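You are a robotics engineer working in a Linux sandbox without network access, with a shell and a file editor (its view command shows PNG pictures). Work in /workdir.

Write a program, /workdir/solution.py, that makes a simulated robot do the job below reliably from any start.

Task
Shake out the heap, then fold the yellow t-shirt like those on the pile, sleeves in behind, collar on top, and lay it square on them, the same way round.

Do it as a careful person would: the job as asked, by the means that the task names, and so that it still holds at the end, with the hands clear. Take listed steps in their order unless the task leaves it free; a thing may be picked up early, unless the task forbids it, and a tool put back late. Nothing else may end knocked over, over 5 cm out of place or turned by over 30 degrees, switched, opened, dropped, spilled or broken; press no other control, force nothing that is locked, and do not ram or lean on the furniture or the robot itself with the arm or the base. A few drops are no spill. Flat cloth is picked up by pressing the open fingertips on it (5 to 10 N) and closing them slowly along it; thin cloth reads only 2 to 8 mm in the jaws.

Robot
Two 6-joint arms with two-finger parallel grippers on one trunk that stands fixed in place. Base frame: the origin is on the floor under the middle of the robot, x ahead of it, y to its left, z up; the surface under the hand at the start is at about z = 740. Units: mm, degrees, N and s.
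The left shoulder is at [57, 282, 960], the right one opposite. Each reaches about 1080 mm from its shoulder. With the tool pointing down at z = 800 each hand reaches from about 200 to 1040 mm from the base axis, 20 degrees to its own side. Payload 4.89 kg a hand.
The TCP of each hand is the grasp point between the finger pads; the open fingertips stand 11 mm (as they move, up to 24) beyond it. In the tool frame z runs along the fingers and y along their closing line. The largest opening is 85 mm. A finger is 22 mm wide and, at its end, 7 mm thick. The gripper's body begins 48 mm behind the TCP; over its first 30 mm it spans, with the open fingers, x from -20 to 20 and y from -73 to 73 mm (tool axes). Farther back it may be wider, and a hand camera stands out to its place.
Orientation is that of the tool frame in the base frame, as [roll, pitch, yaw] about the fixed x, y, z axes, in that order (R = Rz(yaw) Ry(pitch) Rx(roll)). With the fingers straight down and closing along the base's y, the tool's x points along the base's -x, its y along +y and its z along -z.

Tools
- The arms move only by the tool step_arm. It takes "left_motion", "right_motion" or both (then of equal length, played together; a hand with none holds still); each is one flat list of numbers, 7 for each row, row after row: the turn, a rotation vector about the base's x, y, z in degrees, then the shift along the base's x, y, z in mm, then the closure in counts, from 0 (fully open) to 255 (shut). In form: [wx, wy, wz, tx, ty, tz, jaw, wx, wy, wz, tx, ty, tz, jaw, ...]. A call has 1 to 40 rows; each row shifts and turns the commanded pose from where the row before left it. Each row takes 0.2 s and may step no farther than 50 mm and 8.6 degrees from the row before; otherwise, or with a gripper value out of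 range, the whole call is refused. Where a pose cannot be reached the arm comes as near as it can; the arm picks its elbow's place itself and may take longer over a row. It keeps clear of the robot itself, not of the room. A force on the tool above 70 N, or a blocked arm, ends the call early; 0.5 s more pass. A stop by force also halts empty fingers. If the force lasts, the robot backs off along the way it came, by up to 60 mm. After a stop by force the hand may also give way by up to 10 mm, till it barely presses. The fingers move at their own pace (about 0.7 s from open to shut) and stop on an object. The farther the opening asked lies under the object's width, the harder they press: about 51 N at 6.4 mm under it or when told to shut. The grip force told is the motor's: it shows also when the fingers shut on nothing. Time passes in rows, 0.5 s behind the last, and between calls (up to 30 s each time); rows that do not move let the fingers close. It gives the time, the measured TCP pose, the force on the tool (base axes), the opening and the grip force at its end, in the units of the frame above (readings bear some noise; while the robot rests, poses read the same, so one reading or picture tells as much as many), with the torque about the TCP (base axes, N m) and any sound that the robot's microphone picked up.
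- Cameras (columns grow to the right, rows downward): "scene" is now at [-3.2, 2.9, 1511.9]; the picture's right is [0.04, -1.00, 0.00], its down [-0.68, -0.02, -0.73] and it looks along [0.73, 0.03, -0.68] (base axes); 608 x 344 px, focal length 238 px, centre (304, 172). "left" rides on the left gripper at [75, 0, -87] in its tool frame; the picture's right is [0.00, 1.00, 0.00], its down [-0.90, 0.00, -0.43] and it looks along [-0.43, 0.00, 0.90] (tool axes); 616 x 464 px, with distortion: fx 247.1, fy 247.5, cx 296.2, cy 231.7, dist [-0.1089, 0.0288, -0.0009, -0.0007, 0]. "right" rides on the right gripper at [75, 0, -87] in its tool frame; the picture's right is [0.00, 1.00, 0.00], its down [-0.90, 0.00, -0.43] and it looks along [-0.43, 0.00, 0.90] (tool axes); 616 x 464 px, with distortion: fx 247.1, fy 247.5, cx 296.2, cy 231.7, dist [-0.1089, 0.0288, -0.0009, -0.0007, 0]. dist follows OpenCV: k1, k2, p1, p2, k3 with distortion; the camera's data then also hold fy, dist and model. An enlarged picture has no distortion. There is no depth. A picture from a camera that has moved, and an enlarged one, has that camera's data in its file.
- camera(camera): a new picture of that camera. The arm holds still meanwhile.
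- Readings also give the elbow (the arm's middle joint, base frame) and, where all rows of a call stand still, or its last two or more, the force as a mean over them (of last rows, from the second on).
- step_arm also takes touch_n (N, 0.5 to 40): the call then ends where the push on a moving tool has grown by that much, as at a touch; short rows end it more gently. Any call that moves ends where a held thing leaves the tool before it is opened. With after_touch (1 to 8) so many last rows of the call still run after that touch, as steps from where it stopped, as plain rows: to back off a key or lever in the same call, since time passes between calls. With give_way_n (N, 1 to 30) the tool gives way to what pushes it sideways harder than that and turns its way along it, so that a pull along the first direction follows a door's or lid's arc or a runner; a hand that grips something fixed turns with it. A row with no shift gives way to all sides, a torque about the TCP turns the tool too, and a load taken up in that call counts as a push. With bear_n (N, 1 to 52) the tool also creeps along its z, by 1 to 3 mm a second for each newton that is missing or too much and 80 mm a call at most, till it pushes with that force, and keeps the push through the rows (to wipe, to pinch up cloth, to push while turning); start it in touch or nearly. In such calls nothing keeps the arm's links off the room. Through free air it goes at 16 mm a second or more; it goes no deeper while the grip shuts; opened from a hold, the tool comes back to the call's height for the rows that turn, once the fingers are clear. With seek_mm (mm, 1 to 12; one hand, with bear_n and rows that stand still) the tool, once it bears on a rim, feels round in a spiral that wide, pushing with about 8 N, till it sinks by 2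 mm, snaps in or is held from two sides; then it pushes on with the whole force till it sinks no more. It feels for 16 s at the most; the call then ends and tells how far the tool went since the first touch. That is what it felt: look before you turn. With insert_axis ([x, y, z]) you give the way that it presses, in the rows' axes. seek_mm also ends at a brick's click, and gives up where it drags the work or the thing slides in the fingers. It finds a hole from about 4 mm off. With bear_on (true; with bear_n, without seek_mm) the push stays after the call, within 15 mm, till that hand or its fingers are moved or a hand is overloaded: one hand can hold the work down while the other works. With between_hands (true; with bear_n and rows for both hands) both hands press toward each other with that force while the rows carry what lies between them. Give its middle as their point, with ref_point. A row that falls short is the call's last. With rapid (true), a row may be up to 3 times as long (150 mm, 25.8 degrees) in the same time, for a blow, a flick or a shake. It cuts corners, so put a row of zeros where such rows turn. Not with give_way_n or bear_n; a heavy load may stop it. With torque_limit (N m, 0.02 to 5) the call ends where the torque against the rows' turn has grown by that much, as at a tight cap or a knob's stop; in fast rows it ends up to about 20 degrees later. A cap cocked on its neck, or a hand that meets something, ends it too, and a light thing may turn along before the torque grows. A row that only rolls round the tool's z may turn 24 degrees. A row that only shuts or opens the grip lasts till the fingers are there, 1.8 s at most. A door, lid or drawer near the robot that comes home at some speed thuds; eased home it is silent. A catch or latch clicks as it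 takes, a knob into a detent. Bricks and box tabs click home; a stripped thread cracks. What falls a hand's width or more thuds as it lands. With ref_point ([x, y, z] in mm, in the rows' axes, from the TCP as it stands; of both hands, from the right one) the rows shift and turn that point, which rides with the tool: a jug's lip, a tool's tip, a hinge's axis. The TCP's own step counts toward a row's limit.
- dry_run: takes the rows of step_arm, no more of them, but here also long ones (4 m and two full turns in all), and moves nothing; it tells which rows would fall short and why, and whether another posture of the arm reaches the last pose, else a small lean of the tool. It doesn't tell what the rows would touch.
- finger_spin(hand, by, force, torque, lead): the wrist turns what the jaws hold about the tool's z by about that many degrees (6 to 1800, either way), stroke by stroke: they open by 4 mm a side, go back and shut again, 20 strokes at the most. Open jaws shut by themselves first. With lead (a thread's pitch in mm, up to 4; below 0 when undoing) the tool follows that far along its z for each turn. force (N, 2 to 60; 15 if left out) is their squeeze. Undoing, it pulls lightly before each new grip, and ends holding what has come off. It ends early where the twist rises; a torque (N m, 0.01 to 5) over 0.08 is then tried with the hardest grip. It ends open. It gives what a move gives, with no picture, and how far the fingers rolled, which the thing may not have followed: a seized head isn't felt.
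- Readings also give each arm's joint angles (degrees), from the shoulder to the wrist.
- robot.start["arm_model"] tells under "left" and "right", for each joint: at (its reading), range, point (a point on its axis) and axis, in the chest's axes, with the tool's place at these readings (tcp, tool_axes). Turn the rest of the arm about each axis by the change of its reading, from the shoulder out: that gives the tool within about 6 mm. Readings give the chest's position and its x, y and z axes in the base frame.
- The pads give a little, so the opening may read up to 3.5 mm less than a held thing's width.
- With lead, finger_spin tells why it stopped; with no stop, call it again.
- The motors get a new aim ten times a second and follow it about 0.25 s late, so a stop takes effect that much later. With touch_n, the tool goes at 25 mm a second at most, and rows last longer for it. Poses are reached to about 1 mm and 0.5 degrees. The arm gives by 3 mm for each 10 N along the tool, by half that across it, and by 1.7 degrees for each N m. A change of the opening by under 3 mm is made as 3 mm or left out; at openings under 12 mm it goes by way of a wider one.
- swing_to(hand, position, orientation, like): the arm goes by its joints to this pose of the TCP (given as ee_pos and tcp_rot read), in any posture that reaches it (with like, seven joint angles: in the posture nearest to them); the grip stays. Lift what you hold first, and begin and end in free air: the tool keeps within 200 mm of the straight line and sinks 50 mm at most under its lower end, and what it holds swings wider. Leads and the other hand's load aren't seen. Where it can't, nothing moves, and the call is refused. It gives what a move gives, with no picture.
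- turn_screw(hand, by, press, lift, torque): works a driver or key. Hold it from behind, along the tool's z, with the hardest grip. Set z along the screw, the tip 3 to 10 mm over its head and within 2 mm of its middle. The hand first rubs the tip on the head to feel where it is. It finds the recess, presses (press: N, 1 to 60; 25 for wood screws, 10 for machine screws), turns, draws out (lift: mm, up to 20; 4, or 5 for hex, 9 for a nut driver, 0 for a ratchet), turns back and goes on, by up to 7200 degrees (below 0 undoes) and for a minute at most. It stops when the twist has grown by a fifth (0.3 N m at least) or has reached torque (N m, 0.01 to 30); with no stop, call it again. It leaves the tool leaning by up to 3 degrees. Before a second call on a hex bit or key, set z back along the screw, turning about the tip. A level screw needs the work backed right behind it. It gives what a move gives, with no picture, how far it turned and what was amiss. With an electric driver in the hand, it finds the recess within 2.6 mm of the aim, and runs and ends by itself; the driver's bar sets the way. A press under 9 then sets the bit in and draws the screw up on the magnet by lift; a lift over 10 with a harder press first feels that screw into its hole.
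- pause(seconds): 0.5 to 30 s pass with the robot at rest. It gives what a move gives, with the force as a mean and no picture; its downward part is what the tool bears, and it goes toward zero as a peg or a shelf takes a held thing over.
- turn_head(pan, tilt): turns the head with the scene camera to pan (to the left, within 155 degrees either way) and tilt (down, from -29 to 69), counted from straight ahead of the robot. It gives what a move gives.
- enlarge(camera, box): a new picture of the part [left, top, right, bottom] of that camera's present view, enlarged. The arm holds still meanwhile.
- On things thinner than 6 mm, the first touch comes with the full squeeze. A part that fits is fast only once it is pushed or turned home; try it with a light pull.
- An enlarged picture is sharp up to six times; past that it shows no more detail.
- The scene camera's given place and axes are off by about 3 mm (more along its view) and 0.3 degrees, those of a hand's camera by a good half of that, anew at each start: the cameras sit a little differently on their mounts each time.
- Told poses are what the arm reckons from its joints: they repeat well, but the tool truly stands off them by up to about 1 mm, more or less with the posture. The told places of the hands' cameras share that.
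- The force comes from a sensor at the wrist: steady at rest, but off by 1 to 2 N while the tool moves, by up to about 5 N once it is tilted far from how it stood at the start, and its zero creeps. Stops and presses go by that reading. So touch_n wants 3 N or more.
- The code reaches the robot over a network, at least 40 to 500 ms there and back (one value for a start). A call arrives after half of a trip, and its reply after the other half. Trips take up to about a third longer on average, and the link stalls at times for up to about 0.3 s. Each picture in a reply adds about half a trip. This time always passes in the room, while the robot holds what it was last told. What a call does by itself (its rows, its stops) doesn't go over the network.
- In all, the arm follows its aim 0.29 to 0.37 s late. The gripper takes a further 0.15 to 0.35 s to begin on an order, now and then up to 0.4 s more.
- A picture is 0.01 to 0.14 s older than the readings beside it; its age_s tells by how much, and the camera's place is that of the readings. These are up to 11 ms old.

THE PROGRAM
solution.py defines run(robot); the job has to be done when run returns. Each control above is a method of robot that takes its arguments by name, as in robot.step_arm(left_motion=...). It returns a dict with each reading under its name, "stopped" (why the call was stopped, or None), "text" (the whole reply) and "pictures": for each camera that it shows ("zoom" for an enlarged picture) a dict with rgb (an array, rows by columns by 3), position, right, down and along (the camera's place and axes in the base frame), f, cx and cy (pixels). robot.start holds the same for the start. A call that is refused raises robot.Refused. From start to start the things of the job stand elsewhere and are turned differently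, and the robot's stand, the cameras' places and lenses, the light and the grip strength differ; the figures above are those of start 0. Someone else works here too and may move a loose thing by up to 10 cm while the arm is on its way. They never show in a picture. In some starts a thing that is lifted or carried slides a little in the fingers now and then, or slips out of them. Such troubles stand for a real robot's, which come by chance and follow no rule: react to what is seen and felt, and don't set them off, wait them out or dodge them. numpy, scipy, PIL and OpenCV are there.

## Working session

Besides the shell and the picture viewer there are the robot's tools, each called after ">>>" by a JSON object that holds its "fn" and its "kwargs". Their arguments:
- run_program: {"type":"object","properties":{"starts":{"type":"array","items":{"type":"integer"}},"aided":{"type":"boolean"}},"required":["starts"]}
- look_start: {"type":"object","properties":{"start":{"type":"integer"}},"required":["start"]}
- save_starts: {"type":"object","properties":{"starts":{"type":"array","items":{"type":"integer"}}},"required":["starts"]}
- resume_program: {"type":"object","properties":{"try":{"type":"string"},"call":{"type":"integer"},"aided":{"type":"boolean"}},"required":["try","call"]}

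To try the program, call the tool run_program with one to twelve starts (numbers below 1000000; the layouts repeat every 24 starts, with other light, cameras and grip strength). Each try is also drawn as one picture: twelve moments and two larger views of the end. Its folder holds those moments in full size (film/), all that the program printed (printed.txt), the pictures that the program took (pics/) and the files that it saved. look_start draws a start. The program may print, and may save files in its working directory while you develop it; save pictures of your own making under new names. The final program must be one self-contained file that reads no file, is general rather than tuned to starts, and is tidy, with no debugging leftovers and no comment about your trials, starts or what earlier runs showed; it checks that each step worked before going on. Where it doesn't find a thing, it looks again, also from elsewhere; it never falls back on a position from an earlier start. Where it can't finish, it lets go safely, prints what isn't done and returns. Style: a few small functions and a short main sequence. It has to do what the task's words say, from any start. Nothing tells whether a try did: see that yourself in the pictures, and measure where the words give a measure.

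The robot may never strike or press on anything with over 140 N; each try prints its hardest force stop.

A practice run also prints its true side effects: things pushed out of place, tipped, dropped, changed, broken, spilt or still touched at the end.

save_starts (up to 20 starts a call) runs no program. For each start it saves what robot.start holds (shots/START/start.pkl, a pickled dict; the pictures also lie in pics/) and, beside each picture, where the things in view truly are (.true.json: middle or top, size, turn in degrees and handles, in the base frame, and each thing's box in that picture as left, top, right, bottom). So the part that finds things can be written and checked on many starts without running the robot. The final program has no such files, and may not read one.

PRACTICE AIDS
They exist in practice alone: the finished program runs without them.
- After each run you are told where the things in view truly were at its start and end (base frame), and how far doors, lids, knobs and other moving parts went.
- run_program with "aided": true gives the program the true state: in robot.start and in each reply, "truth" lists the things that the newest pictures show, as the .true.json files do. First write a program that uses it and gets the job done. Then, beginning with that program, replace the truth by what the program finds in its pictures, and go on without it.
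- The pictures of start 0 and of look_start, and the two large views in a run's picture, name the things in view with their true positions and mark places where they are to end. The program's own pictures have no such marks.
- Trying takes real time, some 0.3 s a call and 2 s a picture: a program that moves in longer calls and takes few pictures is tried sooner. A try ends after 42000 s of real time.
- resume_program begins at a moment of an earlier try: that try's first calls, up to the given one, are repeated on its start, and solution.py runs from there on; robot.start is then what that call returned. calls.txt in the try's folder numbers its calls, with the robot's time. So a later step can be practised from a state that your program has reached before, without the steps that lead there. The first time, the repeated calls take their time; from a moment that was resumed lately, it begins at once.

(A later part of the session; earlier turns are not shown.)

View /workdir/dev/sheet_scene0.png

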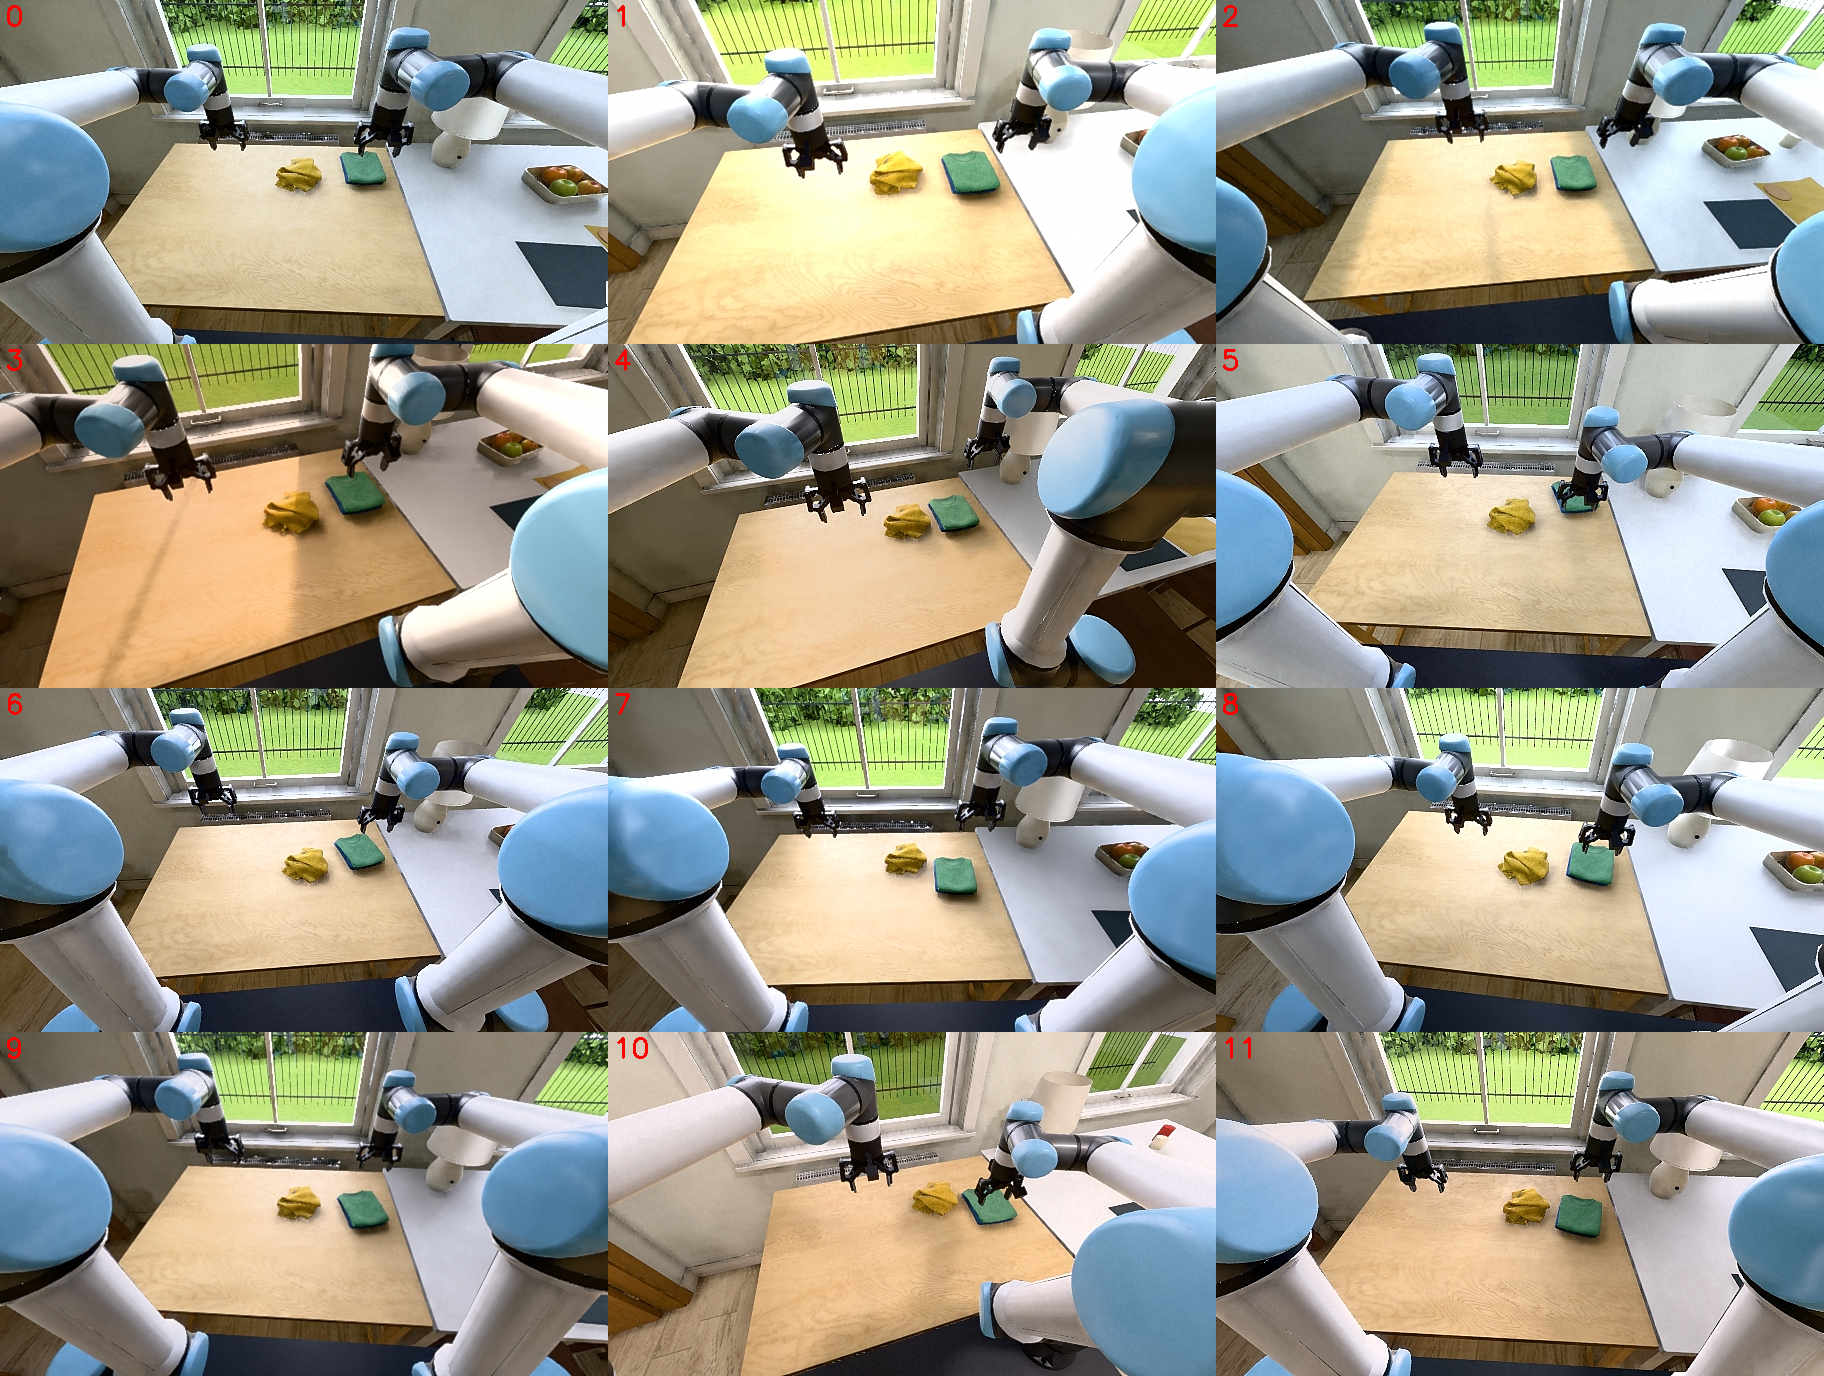

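View /workdir/dev/sheet_scene1.png

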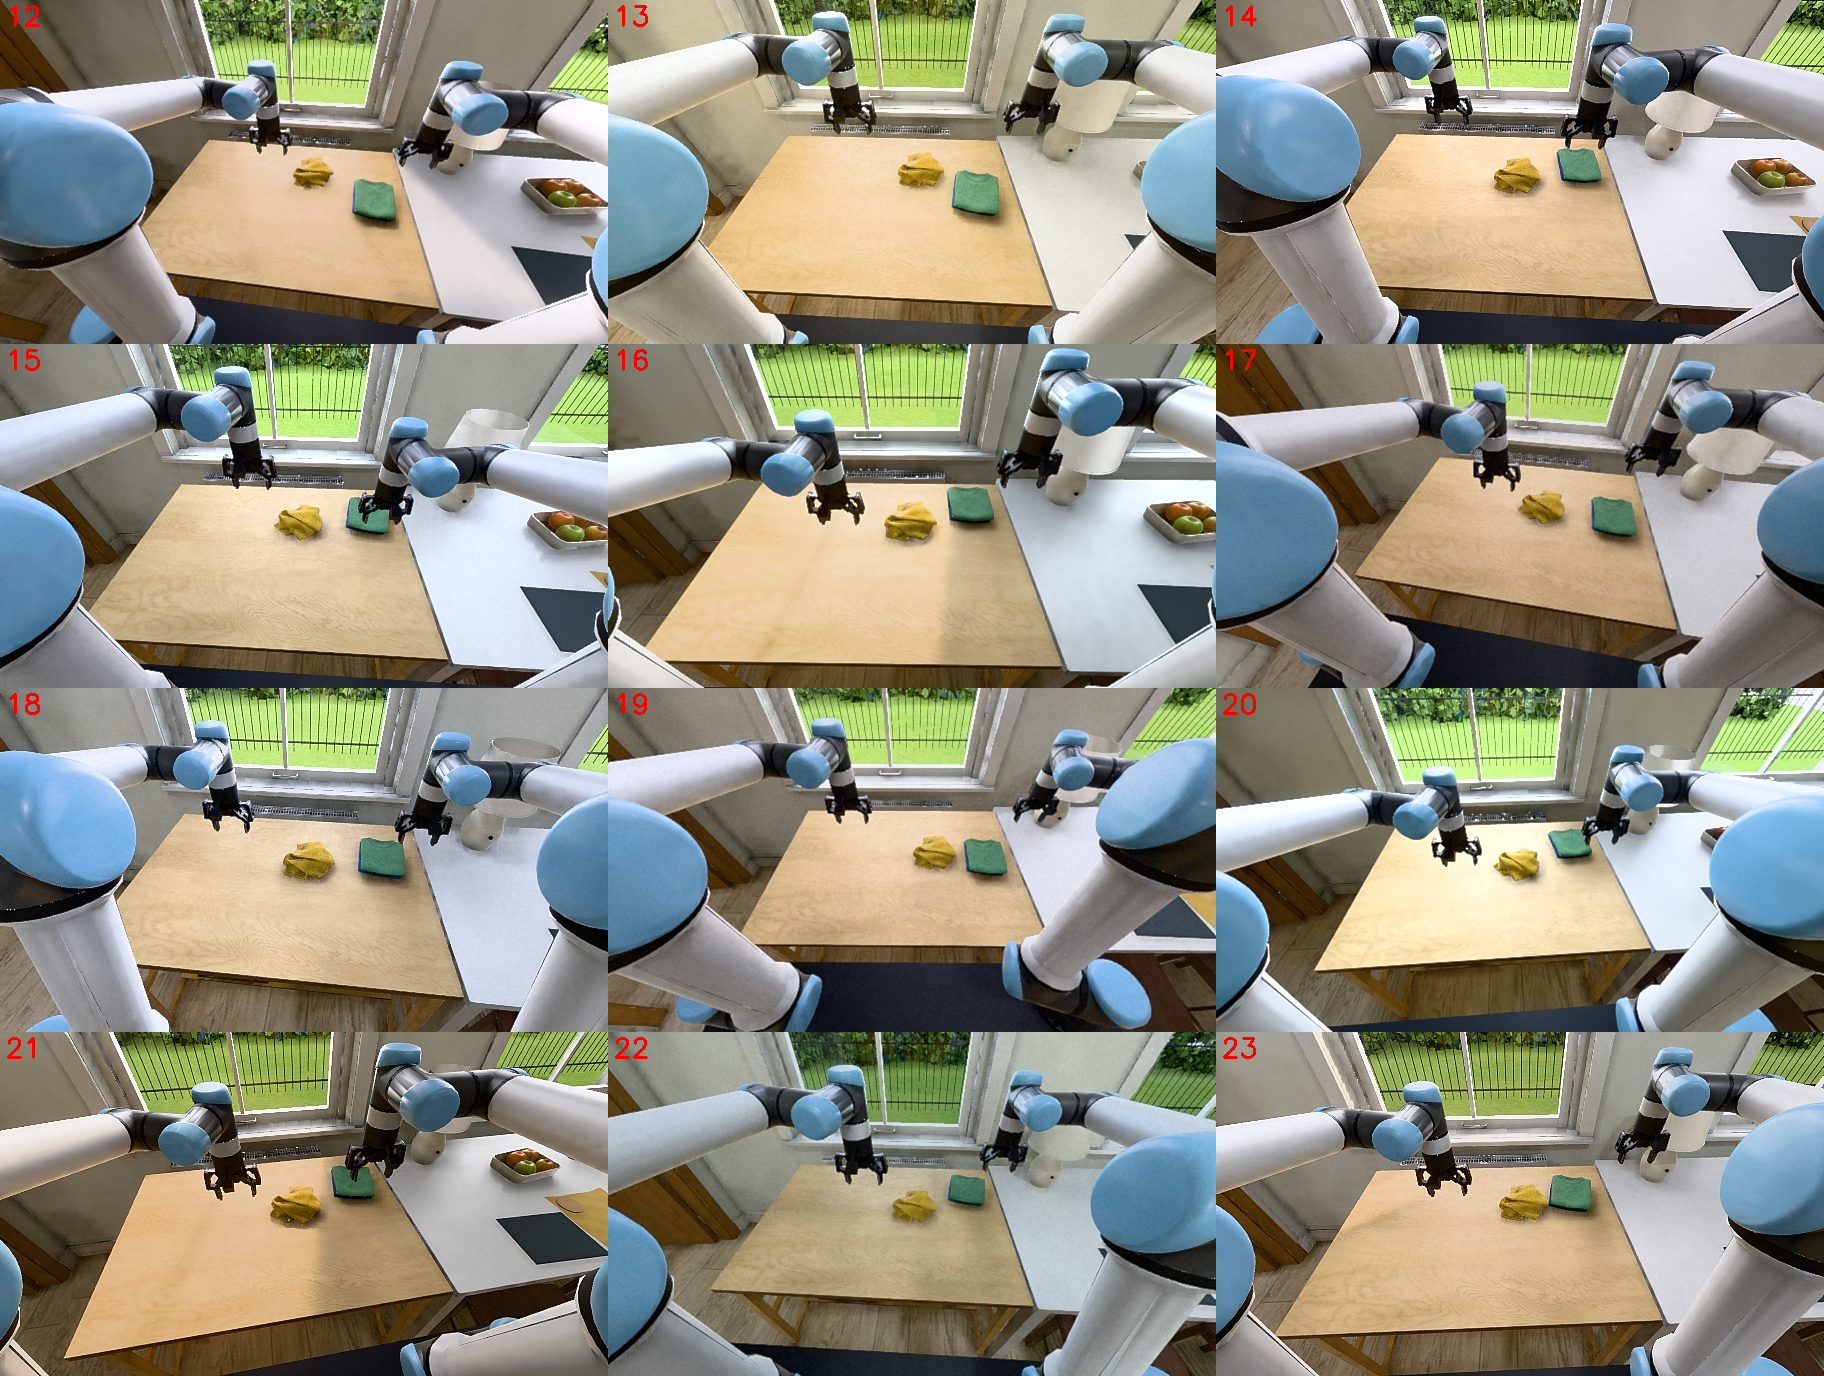

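```bash
cd /workdir; for s in 1 2 5 10 19; do cat shots/$s/pics/000_right.true.json; echo; done; python3 - <<'E'
import json,numpy as np
for s in range(24):
    T={}
    for c in ['scene','left','right']:
        try:
            for x in json.load(open(f'/workdir/shots/{s}/pics/000_{c}.true.json'))['things']: T[x['name']]=x
        except Exception as e: pass
    y=T['yellow t-shirt']; oc=np.array(y['own_corners'])[:,:2]; c=np.array(y['centre'])[:2]
    d=oc[3]-oc[2]
    print(s, np.round(np.degrees(np.arctan2(d[1],d[0])),1), np.round(np.linalg.norm(oc-c,axis=1)), {k:{a:b for a,b in v.items() if a not in('box','name')} for k,v in T.items() if 'green' in k})
E
```

```text
{"time_s": 0.0, "things": [{"name": "yellow t-shirt", "centre": [787.0, -67.0, 762.0], "corners": [[693.0, -128.0, 755.0], [828.0, -153.0, 757.0], [871.0, 4.0, 750.0], [689.0, 17.0, 745.0]], "top_z": 805.0, "own_corners": [[750.0, -109.0, 743.0], [788.0, -60.0, 742.0], [842.0, -111.0, 741.0], [700.0, 20.0, 742.0]], "lies_open": 0.22, "neck": [814.0, -17.0, 742.0], "box": [417, 244, 522, 335]}, {"name": "folded green t-shirt", "centre": [741.0, -353.0, 771.0], "size": [189.0, 229.0, 21.0], "yaw": -90.0, "tilt": 0, "foot_top_z": [761.0, 782.0], "box": [264, 224, 373, 330]}, {"name": "folded blue t-shirt", "centre": [751.0, -350.0, 750.0], "size": [189.0, 229.0, 21.0], "yaw": -92.0, "tilt": 0, "foot_top_z": [738.0, 762.0], "box": [273, 222, 375, 276]}]}
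{"time_s": 0.0, "things": [{"name": "yellow t-shirt", "centre": [693.0, -56.0, 762.0], "corners": [[584.0, -28.0, 755.0], [658.0, -145.0, 756.0], [803.0, -69.0, 750.0], [688.0, 73.0, 745.0]], "top_z": 805.0, "own_corners": [[637.0, -57.0, 743.0], [699.0, -52.0, 742.0], [698.0, -126.0, 741.0], [698.0, 67.0, 742.0]], "lies_open": 0.22, "neck": [749.0, -42.0, 742.0], "box": [389, 215, 487, 296]}, {"name": "folded green t-shirt", "centre": [692.0, -318.0, 771.0], "size": [189.0, 229.0, 21.0], "yaw": -92.0, "tilt": 0, "foot_top_z": [761.0, 782.0], "box": [264, 217, 357, 311]}, {"name": "folded blue t-shirt", "centre": [702.0, -317.0, 750.0], "size": [189.0, 229.0, 21.0], "yaw": -94.0, "tilt": 0, "foot_top_z": [738.0, 762.0], "box": [273, 215, 359, 265]}]}
{"time_s": 0.0, "things": [{"name": "yellow t-shirt", "centre": [718.0, 58.0, 762.0], "corners": [[609.0, 35.0, 755.0], [727.0, -37.0, 756.0], [823.0, 95.0, 750.0], [657.0, 171.0, 745.0]], "top_z": 805.0, "own_corners": [[669.0, 32.0, 743.0], [722.0, 64.0, 742.0], [754.0, -2.0, 741.0], [668.0, 170.0, 742.0]], "lies_open": 0.22, "neck": [762.0, 95.0, 742.0], "box": [371, 225, 497, 324]}, {"name": "folded green t-shirt", "centre": [859.0, -230.0, 771.0], "size": [189.0, 229.0, 21.0], "yaw": -78.0, "tilt": 0, "foot_top_z": [761.0, 782.0], "box": [201, 303, 316, 387]}, {"name": "folded blue t-shirt", "centre": [869.0, -217.0, 750.0], "size": [189.0, 229.0, 21.0], "yaw": -80.0, "tilt": 0, "foot_top_z": [738.0, 762.0], "box": [209, 297, 318, 370]}]}
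{"time_s": 0.0, "things": [{"name": "yellow t-shirt", "centre": [710.0, -353.0, 762.0], "corners": [[599.0, -339.0, 755.0], [687.0, -445.0, 756.0], [821.0, -352.0, 750.0], [689.0, -226.0, 745.0]], "top_z": 805.0, "own_corners": [[655.0, -362.0, 743.0], [716.0, -349.0, 742.0], [724.0, -422.0, 741.0], [700.0, -230.0, 742.0]], "lies_open": 0.22, "neck": [764.0, -332.0, 742.0], "box": [282, 279, 391, 368]}, {"name": "folded green t-shirt", "centre": [598.0, -563.0, 771.0], "size": [189.0, 229.0, 21.0], "yaw": -92.0, "tilt": 0, "foot_top_z": [761.0, 782.0], "box": [143, 223, 265, 337]}, {"name": "folded blue t-shirt", "centre": [608.0, -562.0, 750.0], "size": [189.0, 229.0, 21.0], "yaw": -95.0, "tilt": 0, "foot_top_z": [738.0, 762.0], "box": [159, 221, 268, 326]}]}
{"time_s": 0.0, "things": [{"name": "yellow t-shirt", "centre": [685.0, -109.0, 762.0], "corners": [[579.0, -147.0, 755.0], [706.0, -201.0, 756.0], [783.0, -57.0, 750.0], [608.0, -5.0, 745.0]], "top_z": 805.0, "own_corners": [[640.0, -141.0, 743.0], [688.0, -102.0, 742.0], [729.0, -163.0, 741.0], [619.0, -4.0, 742.0]], "lies_open": 0.22, "neck": [723.0, -65.0, 742.0], "box": [448, 142, 590, 272]}, {"name": "folded green t-shirt", "centre": [653.0, -347.0, 771.0], "size": [189.0, 229.0, 21.0], "yaw": -95.0, "tilt": 0, "foot_top_z": [761.0, 782.0], "box": [295, 107, 446, 268]}, {"name": "folded blue t-shirt", "centre": [663.0, -349.0, 750.0], "size": [189.0, 229.0, 21.0], "yaw": -97.0, "tilt": 0, "foot_top_z": [738.0, 762.0]}, {"name": "table lamp switch", "centre": [836.0, -750.0, 842.0], "handles": [[834.0, -750.0, 842.0]], "moves": "slides", "axis": [1.0, 0.0, 0.0], "now": -0.0, "shut_open": [0.0, 2.0], "box": [90, 325, 105, 335]}]}
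0 120.7 [ 55.   7.  70. 123.] {}
1 137.3 [ 56.   7.  70. 123.] {'folded green t-shirt': {'centre': [741.0, -353.0, 771.0], 'size': [189.0, 229.0, 21.0], 'yaw': -90.0, 'tilt': 0, 'foot_top_z': [761.0, 782.0]}}
2 90.0 [ 56.   7.  70. 123.] {'folded green t-shirt': {'centre': [692.0, -318.0, 771.0], 'size': [189.0, 229.0, 21.0], 'yaw': -92.0, 'tilt': 0, 'foot_top_z': [761.0, 782.0]}}
3 98.4 [ 56.   7.  70. 123.] {'folded green t-shirt': {'centre': [712.0, -466.0, 771.0], 'size': [189.0, 229.0, 21.0], 'yaw': -89.0, 'tilt': 0, 'foot_top_z': [761.0, 782.0]}}
4 111.4 [ 55.   8.  70. 122.] {'folded green t-shirt': {'centre': [748.0, -430.0, 771.0], 'size': [189.0, 229.0, 21.0], 'yaw': -89.0, 'tilt': 0, 'foot_top_z': [761.0, 782.0]}}
5 116.6 [ 55.   7.  70. 123.] {'folded green t-shirt': {'centre': [859.0, -230.0, 771.0], 'size': [189.0, 229.0, 21.0], 'yaw': -78.0, 'tilt': 0, 'foot_top_z': [761.0, 782.0]}}
6 104.1 [ 55.   7.  71. 123.] {'folded green t-shirt': {'centre': [751.0, -330.0, 771.0], 'size': [189.0, 229.0, 21.0], 'yaw': -74.0, 'tilt': 0, 'foot_top_z': [761.0, 782.0]}}
7 126.2 [ 56.   8.  70. 123.] {'folded green t-shirt': {'centre': [682.0, -211.0, 771.0], 'size': [189.0, 229.0, 21.0], 'yaw': -93.0, 'tilt': 0, 'foot_top_z': [761.0, 782.0]}}
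8 96.2 [ 56.   6.  70. 123.] {'folded green t-shirt': {'centre': [724.0, -216.0, 771.0], 'size': [189.0, 229.0, 21.0], 'yaw': -101.0, 'tilt': 0, 'foot_top_z': [761.0, 782.0]}}
9 128.5 [ 55.   7.  71. 122.] {'folded green t-shirt': {'centre': [724.0, -229.0, 771.0], 'size': [189.0, 229.0, 21.0], 'yaw': -74.0, 'tilt': 0, 'foot_top_z': [761.0, 782.0]}}
10 97.1 [ 56.   7.  70. 123.] {'folded green t-shirt': {'centre': [598.0, -563.0, 771.0], 'size': [189.0, 229.0, 21.0], 'yaw': -92.0, 'tilt': 0, 'foot_top_z': [761.0, 782.0]}}
11 136.5 [ 56.   7.  70. 124.] {'folded green t-shirt': {'centre': [736.0, -230.0, 771.0], 'size': [189.0, 229.0, 21.0], 'yaw': -103.0, 'tilt': 0, 'foot_top_z': [761.0, 782.0]}}
12 137.3 [ 55.   7.  70. 124.] {'folded green t-shirt': {'centre': [652.0, -235.0, 771.0], 'size': [189.0, 229.0, 21.0], 'yaw': -96.0, 'tilt': 0, 'foot_top_z': [761.0, 782.0]}}
13 132.1 [ 55.   7.  70. 123.] {'folded green t-shirt': {'centre': [655.0, -227.0, 771.0], 'size': [189.0, 229.0, 21.0], 'yaw': -100.0, 'tilt': 0, 'foot_top_z': [761.0, 782.0]}}
14 126.8 [ 56.   8.  69. 123.] {'folded green t-shirt': {'centre': [810.0, -240.0, 771.0], 'size': [189.0, 229.0, 21.0], 'yaw': -87.0, 'tilt': 0, 'foot_top_z': [761.0, 782.0]}}
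15 102.9 [ 56.   7.  70. 123.] {'folded green t-shirt': {'centre': [820.0, -242.0, 771.0], 'size': [189.0, 229.0, 21.0], 'yaw': -100.0, 'tilt': 0, 'foot_top_z': [761.0, 782.0]}}
16 128.9 [ 55.   7.  70. 123.] {'folded green t-shirt': {'centre': [869.0, -237.0, 771.0], 'size': [189.0, 229.0, 21.0], 'yaw': -91.0, 'tilt': 0, 'foot_top_z': [761.0, 782.0]}}
17 104.4 [ 55.   7.  71. 123.] {'folded green t-shirt': {'centre': [742.0, -287.0, 771.0], 'size': [189.0, 229.0, 21.0], 'yaw': -92.0, 'tilt': 0, 'foot_top_z': [761.0, 782.0]}}
18 130.1 [ 56.   6.  70. 123.] {'folded green t-shirt': {'centre': [875.0, -228.0, 771.0], 'size': [189.0, 229.0, 21.0], 'yaw': -95.0, 'tilt': 0, 'foot_top_z': [761.0, 782.0]}}
19 124.7 [ 55.   8.  70. 124.] {'folded green t-shirt': {'centre': [653.0, -347.0, 771.0], 'size': [189.0, 229.0, 21.0], 'yaw': -95.0, 'tilt': 0, 'foot_top_z': [761.0, 782.0]}}
20 89.7 [ 55.   8.  70. 123.] {'folded green t-shirt': {'centre': [913.0, -329.0, 771.0], 'size': [189.0, 229.0, 21.0], 'yaw': -84.0, 'tilt': 0, 'foot_top_z': [761.0, 782.0]}}
21 106.6 [ 55.   7.  71. 122.] {}
22 121.5 [ 55.   7.  70. 124.] {'folded green t-shirt': {'centre': [924.0, -242.0, 771.0], 'size': [189.0, 229.0, 21.0], 'yaw': -100.0, 'tilt': 0, 'foot_top_z': [761.0, 782.0]}}
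23 126.8 [ 56.   8.  69. 123.] {'folded green t-shirt': {'centre': [855.0, -270.0, 771.0], 'size': [189.0, 229.0, 21.0], 'yaw': -103.0, 'tilt': 0, 'foot_top_z': [761.0, 782.0]}}
```

View /workdir/runs/002_start1/pics/000_right.png

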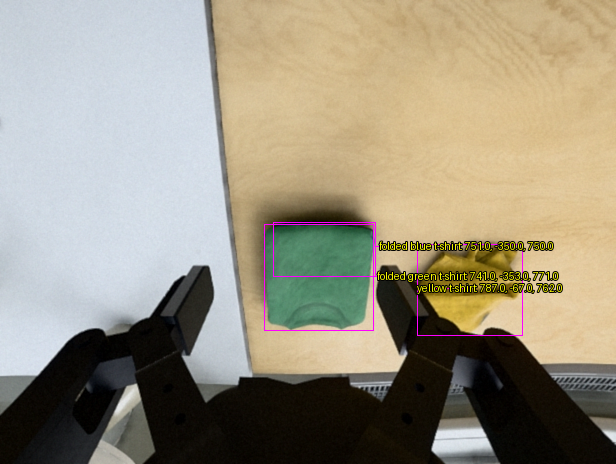

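```bash
cd /workdir; cat > dev/lib0.py <<'E'
import numpy as np, cv2, pickle, time
from scipy.spatial.transform import Rotation as Rot

DOWN = Rot.from_euler('xyz', [180, 0, 180], degrees=True)
def rz(a): return Rot.from_euler('z', a, degrees=True)
def ry(a): return Rot.from_euler('y', a, degrees=True)
def rx(a): return Rot.from_euler('x', a, degrees=True)

class Bot:
    def __init__(s, robot):
        s.r = robot; s.last = robot.start
        s.jaw = {h: (0 if robot.start[h+'_finger_gap'] > 80 else 255 if robot.start[h+'_finger_gap'] < 10 else int(round((85-robot.start[h+'_finger_gap'])/85*228))) for h in ('left','right')}
        s.n = 0
    def pos(s, h): return np.array(s.last[h+'_ee_pos'], float)
    def rot(s, h): return Rot.from_euler('xyz', s.last[h+'_tcp_rot'], degrees=True)
    def take(s, rep):
        if 'left_ee_pos' in rep: s.last = rep
        return rep
    def rows(s, h, pts):
        p, R = s.pos(h), s.rot(h); out = []
        for q, Q, j in pts:
            out += list((Q*R.inv()).as_rotvec(degrees=True)) + list(np.array(q)-p) + [int(round(j))]
            p, R = np.array(q, float), Q
        s.jaw[h] = int(round(pts[-1][2]))
        return [float(x) for x in out]
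    def play(s, paths, **kw):
        n = max(len(v) for v in paths.values())
        paths = {h: v + [v[-1]]*(n-len(v)) for h, v in paths.items()}
        for i in range(0, n, 40):
            rep = s.take(s.r.step_arm(**{h+'_motion': s.rows(h, v[i:i+40]) for h, v in paths.items()}, **kw))
            if rep['stopped']: print('stopped', rep['stopped']); break
        return rep
    def go(s, step=45, turn=8, n=1, **kw):
        goals = {h: kw.pop(h) for h in ('left','right') if h in kw}
        G = {}
        for h, g in goals.items():
            p = np.array(g[0], float) if g[0] is not None else s.pos(h)
            R = g[1] if len(g) > 1 and g[1] is not None else s.rot(h)
            j = g[2] if len(g) > 2 else s.jaw[h]
            rv = (R*s.rot(h).inv()).as_rotvec(degrees=True)
            n = max(n, int(np.ceil(np.linalg.norm(p-s.pos(h))/step)), int(np.ceil(np.linalg.norm(rv)/turn)))
            G[h] = p, rv, j
        return s.play({h: [(s.pos(h)+(p-s.pos(h))*k/n, Rot.from_rotvec(rv*k/n, degrees=True)*s.rot(h), s.jaw[h]+(j-s.jaw[h])*k/n) for k in range(1, n+1)] for h, (p, rv, j) in G.items()}, **kw)
    def show(s, tag=''):
        l = s.last
        print(tag, 't', l['time'], *[f"{h[0]}: {l[h+'_ee_pos']} {l[h+'_tcp_rot']} F{l[h+'_wrist_force']} gap {l[h+'_finger_gap']} gf {l[h+'_gripper_force']}" for h in ('left','right')], 'wall', round(time.time()%10000,1))
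    def truth(s):
        t = s.last.get('truth')
        return t

def project(pic, P):
    d = np.asarray(P, float) - pic['position']
    z = d @ pic['along']
    return np.stack([pic['cx'] + pic['f']*(d @ pic['right'])/z, pic['cy'] + pic.get('fy', pic['f'])*(d @ pic['down'])/z], -1)
E
cat > dev/e1.py <<'E'
def run(robot):
    b = Bot(robot)
    print(robot.start.get('truth'))
    b.show('start')
    rep = b.go(left=([600,450,1100], DOWN), right=([600,-450,1100], DOWN))
    print(rep['text']); print(rep.keys(), rep['pictures'].keys())
    b.show('aside')
    rep = robot.enlarge(camera='scene', box=[260,140,400,210])
    print(rep['text']); print(rep.keys(), {k:v for k,v in rep['pictures']['zoom'].items() if k!='rgb'}, rep['pictures']['zoom']['rgb'].shape)
    b.go(left=([760,50,980], ry(25)*DOWN)); b.show('over')
    rep = robot.enlarge(camera='left', box=[180,130,420,330])
    print(rep['pictures']['zoom']['rgb'].shape)
    b.go(left=([800,50,860], DOWN)); b.show('over')
    rep = b.go(left=([800,50,745], DOWN), touch_n=5); b.show('touch'); print(rep['text'])
    rep = b.go(left=(None, None, 255), n=8); b.show('closed'); print(rep['text'])
    b.go(left=([700,50,1300], DOWN)); b.show('up')
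    rep = robot.camera(camera='scene')
    print(rep.get('truth'))
E
cat dev/lib0.py dev/e1.py > solution.py
```

```text
(no output)
```

>>> {"fn": "run_program", "kwargs": {"starts": [0], "aided": true}}

```text
start 0: the program ran to its end; ended at 23 s after 9 calls; force stops 0; side effects: ld tee is still touched; picture: runs/004_start0/film.png
truly, at the start (base frame, mm): yellow t-shirt middle [802.0, 50.0, 762.0], its own corners (two of the hem, then the upper outer ends) [[755.0, 21.0, 743.0], [805.0, 56.0, 742.0], [842.0, -7.0, 741.0], [744.0, 158.0, 742.0]], the middle of its top edge [843.0, 91.0, 742.0], 22% lying open
truly, at the end (base frame, mm): yellow t-shirt middle [712.0, 47.0, 1186.0], its own corners (two of the hem, then the upper outer ends) [[661.0, 44.0, 1195.0], [712.0, 52.0, 1195.0], [764.0, -16.0, 1073.0], [652.0, 59.0, 1106.0]], the middle of its top edge [753.0, 72.0, 1153.0], 15% lying open
truly, parts that move: table lamp switch slides from 0 (shut) to 2 (open) mm: -0 at the start, -0 to -0 on the way, -0 at the end
7.3, 59.0, 0.0, 57.0, 116.2, 90.1, 17.2]
left_elbow: [405.9, 305.1, 1178.9]
right_ee_pos: [599.5, -449.8, 1100.1]
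right_tcp_rot: [-180.0, 0.0, -180.0]
right_wrist_force: [-1.1, 0.4, -1.0]
right_moment: [-0.04, -0.17, -0.01]
right_finger_gap: 85.2
right_gripper_force: 0.1
right_joint angles: [-17.5, 4.5, 0.0, 91.6, 96.1, 90.0, -17.5]
right_elbow: [94.0, -422.9, 1384.1]
left joints allow a turn about the tool's z of: [190.0, -150.0]
chest position: [0.3, -0.3, 959.9]
chest axes: [[1.0, 0.0, 0.0], [0.0, 1.0, 0.0], [0.0, 0.0, 1.0]]
head pan, tilt: [2.0, 43.0]
stopped in row 3 (left hand): the force on the tool changed by as much as was asked; the commanded pose now lies on the row's line, as far along as the tool got
closed t 19.0 l: [801.7, 49.9, 775.6] [-179.9, 0.7, 179.7] F[-0.7, -0.5, 19.9] gap 15.2 gf 47.7 r: [599.0, -450.1, 1100.3] [-180.0, 0.0, -180.0] F[-0.9, 0.6, -1.0] gap 85.2 gf 0.0 wall 5878.4
time: 19.0
left_ee_pos: [801.7, 49.9, 775.6]
left_tcp_rot: [-179.9, 0.7, 179.7]
left_wrist_force: [-0.7, -0.5, 19.9]
left_mean force: [-0.84, 0.13, 14.43]
left_moment: [0.06, -0.01, -0.07]
left_finger_gap: 15.2
left_gripper_force: 47.7
left_joint angles: [17.3, 58.3, 0.0, 57.0, 115.9, 90.1, 16.9]
left_elbow: [403.1, 305.8, 1183.0]
right_ee_pos: [599.0, -450.1, 1100.3]
right_tcp_rot: [-180.0, 0.0, -180.0]
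right_wrist_force: [-0.9, 0.6, -1.0]
right_mean force: [-1.05, 0.49, -0.92]
right_moment: [-0.06, -0.14, -0.01]
right_finger_gap: 85.2
right_gripper_force: 0.0
right_joint angles: [-17.5, 4.5, 0.0, 91.6, 96.1, 90.0, -17.5]
right_elbow: [94.0, -422.9, 1384.1]
left joints allow a turn about the tool's z of: [190.0, -150.0]
chest position: [-0.2, -0.3, 959.9]
chest axes: [[1.0, 0.0, 0.0006], [0.0, 1.0, 0.0], [-0.0006, 0.0, 1.0]]
head pan, tilt: [2.0, 43.0]
up t 22.3 l: [707.3, 51.6, 1233.6] [-179.9, -0.2, -179.9] F[0.2, -0.6, -0.3] gap 14.3 gf 43.6 r: [599.5, -449.7, 1099.9] [-180.0, 0.0, -180.0] F[-1.1, 0.3, -1.3] gap 85.2 gf 0.0 wall 6028.0
[{'name': 'yellow t-shirt', 'centre': [712.0, 47.0, 1186.0], 'corners': [[616.0, 19.0, 1178.0], [771.0, -21.0, 1086.0], [804.0, 83.0, 1159.0], [622.0, 84.0, 1159.0]], 'top_z': 1247.0, 'own_corners': [[661.0, 44.0, 1195.0], [712.0, 52.0, 1195.0], [765.0, -13.0, 1072.0], [652.0, 60.0, 1106.0]], 'lies_open': 0.15, 'neck': [752.0, 73.0, 1153.0]}, {'name': 'table lamp switch', 'centre': [836.0, -650.0, 842.0], 'handles': [[834.0, -650.0, 842.0]], 'moves': 'slides', 'axis': [1.0, 0.0, 0.0], 'now': -0.0, 'shut_open': [0.0, 2.0]}]
```

```bash
cd /workdir; ls -R runs/004_start0; cat runs/004_start0/calls.txt; grep -E "wall|stopped|dict_keys|rgb|^\(" runs/004_start0/printed.txt | cut -c1-900
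```

```text
runs/004_start0:
calls.txt
film
film.png
pics
printed.txt
solution.py

runs/004_start0/film:
00_0s.png
01_0s.png
02_6s.png
03_6s.png
04_14s.png
05_14s.png
06_19s.png
07_19s.png
08_23s.png
09_23s.png
10_23s.png
11_23s.png

runs/004_start0/pics:
000_left.json
000_left.png
000_right.json
000_right.png
000_scene.json
000_scene.png
002_zoom.json
002_zoom.png
005_zoom.json
005_zoom.png
012_scene.json
012_scene.png
1 2.3 s step_arm
2 2.6 s enlarge
3 6.4 s step_arm
4 6.8 s enlarge
5 8.7 s step_arm
6 13.9 s step_arm
7 19.0 s step_arm
8 22.3 s step_arm
9 22.6 s camera
start t 0.0 l: [615.3, 271.9, 1043.1] [-180.0, 0.0, 180.0] F[0.0, 0.0, 0.0] gap 85.2 gf 0.1 r: [529.8, -183.0, 1099.0] [180.0, 0.0, -180.0] F[0.0, 0.0, 0.0] gap 85.2 gf 0.2 wall 5539.4
dict_keys(['stopped', 'text', 'time', 'left_ee_pos', 'left_tcp_rot', 'left_wrist_force', 'left_moment', 'left_finger_gap', 'left_gripper_force', 'left_joint angles', 'left_elbow', 'right_ee_pos', 'right_tcp_rot', 'right_wrist_force', 'right_moment', 'right_finger_gap', 'right_gripper_force', 'right_joint angles', 'right_elbow', "left joints allow a turn about the tool's z of", "right joints allow a turn about the tool's z of", 'chest position', 'chest axes', 'head pan, tilt', 'truth', 'pictures']) dict_keys([])
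aside t 2.3 l: [599.6, 449.6, 1099.6] [-179.9, 0.0, 180.0] F[0.0, 0.4, 0.4] gap 85.2 gf 0.1 r: [599.8, -449.7, 1100.1] [179.8, 0.0, 180.0] F[-0.4, 0.6, -0.3] gap 85.2 gf 0.1 wall 5548.7
dict_keys(['stopped', 'text', '4.34 times; it has an f, cx and cy of its own', 'truth', 'pictures']) {'position': array([  -3.1,    2.9, 1511.9]), 'right': array([ 0.0351, -0.9994,  0.    ]), 'down': array([-0.6815, -0.024 , -0.7315]), 'along': array([ 0.731 ,  0.0257, -0.6819]), 'f': 1035.3, 'cx': 191.1, 'cy': 159.0, 'age_s': 0.045} (344, 608, 3)
over t 6.4 l: [753.2, 63.8, 983.6] [-179.9, -23.9, 179.8] F[1.1, 0.2, 0.8] gap 85.2 gf 0.1 r: [599.5, -449.7, 1100.1] [-180.0, 0.0, -180.0] F[-0.5, -0.4, -1.5] gap 85.2 gf 0.0 wall 5565.1
(462, 616, 3)
over t 8.7 l: [799.8, 49.6, 860.9] [180.0, -0.3, -179.6] F[0.4, -0.3, 0.5] gap 85.2 gf 0.1 r: [599.5, -449.7, 1100.0] [-180.0, 0.0, -180.0] F[-1.2, 0.3, -0.8] gap 85.2 gf 0.1 wall 5575.3
stopped stopped in row 3 (left hand): the force on the tool changed by as much as was asked; the commanded pose now lies on the row's line, as far along as the tool got
touch t 13.9 l: [801.0, 50.0, 765.7] [-180.0, 0.2, -180.0] F[-1.1, -0.1, 4.3] gap 85.2 gf 0.2 r: [599.5, -449.8, 1100.1] [-180.0, 0.0, -180.0] F[-1.1, 0.4, -1.0] gap 85.2 gf 0.1 wall 5669.3
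stopped in row 3 (left hand): the force on the tool changed by as much as was asked; the commanded pose now lies on the row's line, as far along as the tool got
closed t 19.0 l: [801.7, 49.9, 775.6] [-179.9, 0.7, 179.7] F[-0.7, -0.5, 19.9] gap 15.2 gf 47.7 r: [599.0, -450.1, 1100.3] [-180.0, 0.0, -180.0] F[-0.9, 0.6, -1.0] gap 85.2 gf 0.0 wall 5878.4
up t 22.3 l: [707.3, 51.6, 1233.6] [-179.9, -0.2, -179.9] F[0.2, -0.6, -0.3] gap 14.3 gf 43.6 r: [599.5, -449.7, 1099.9] [-180.0, 0.0, -180.0] F[-1.1, 0.3, -1.3] gap 85.2 gf 0.0 wall 6028.0
```

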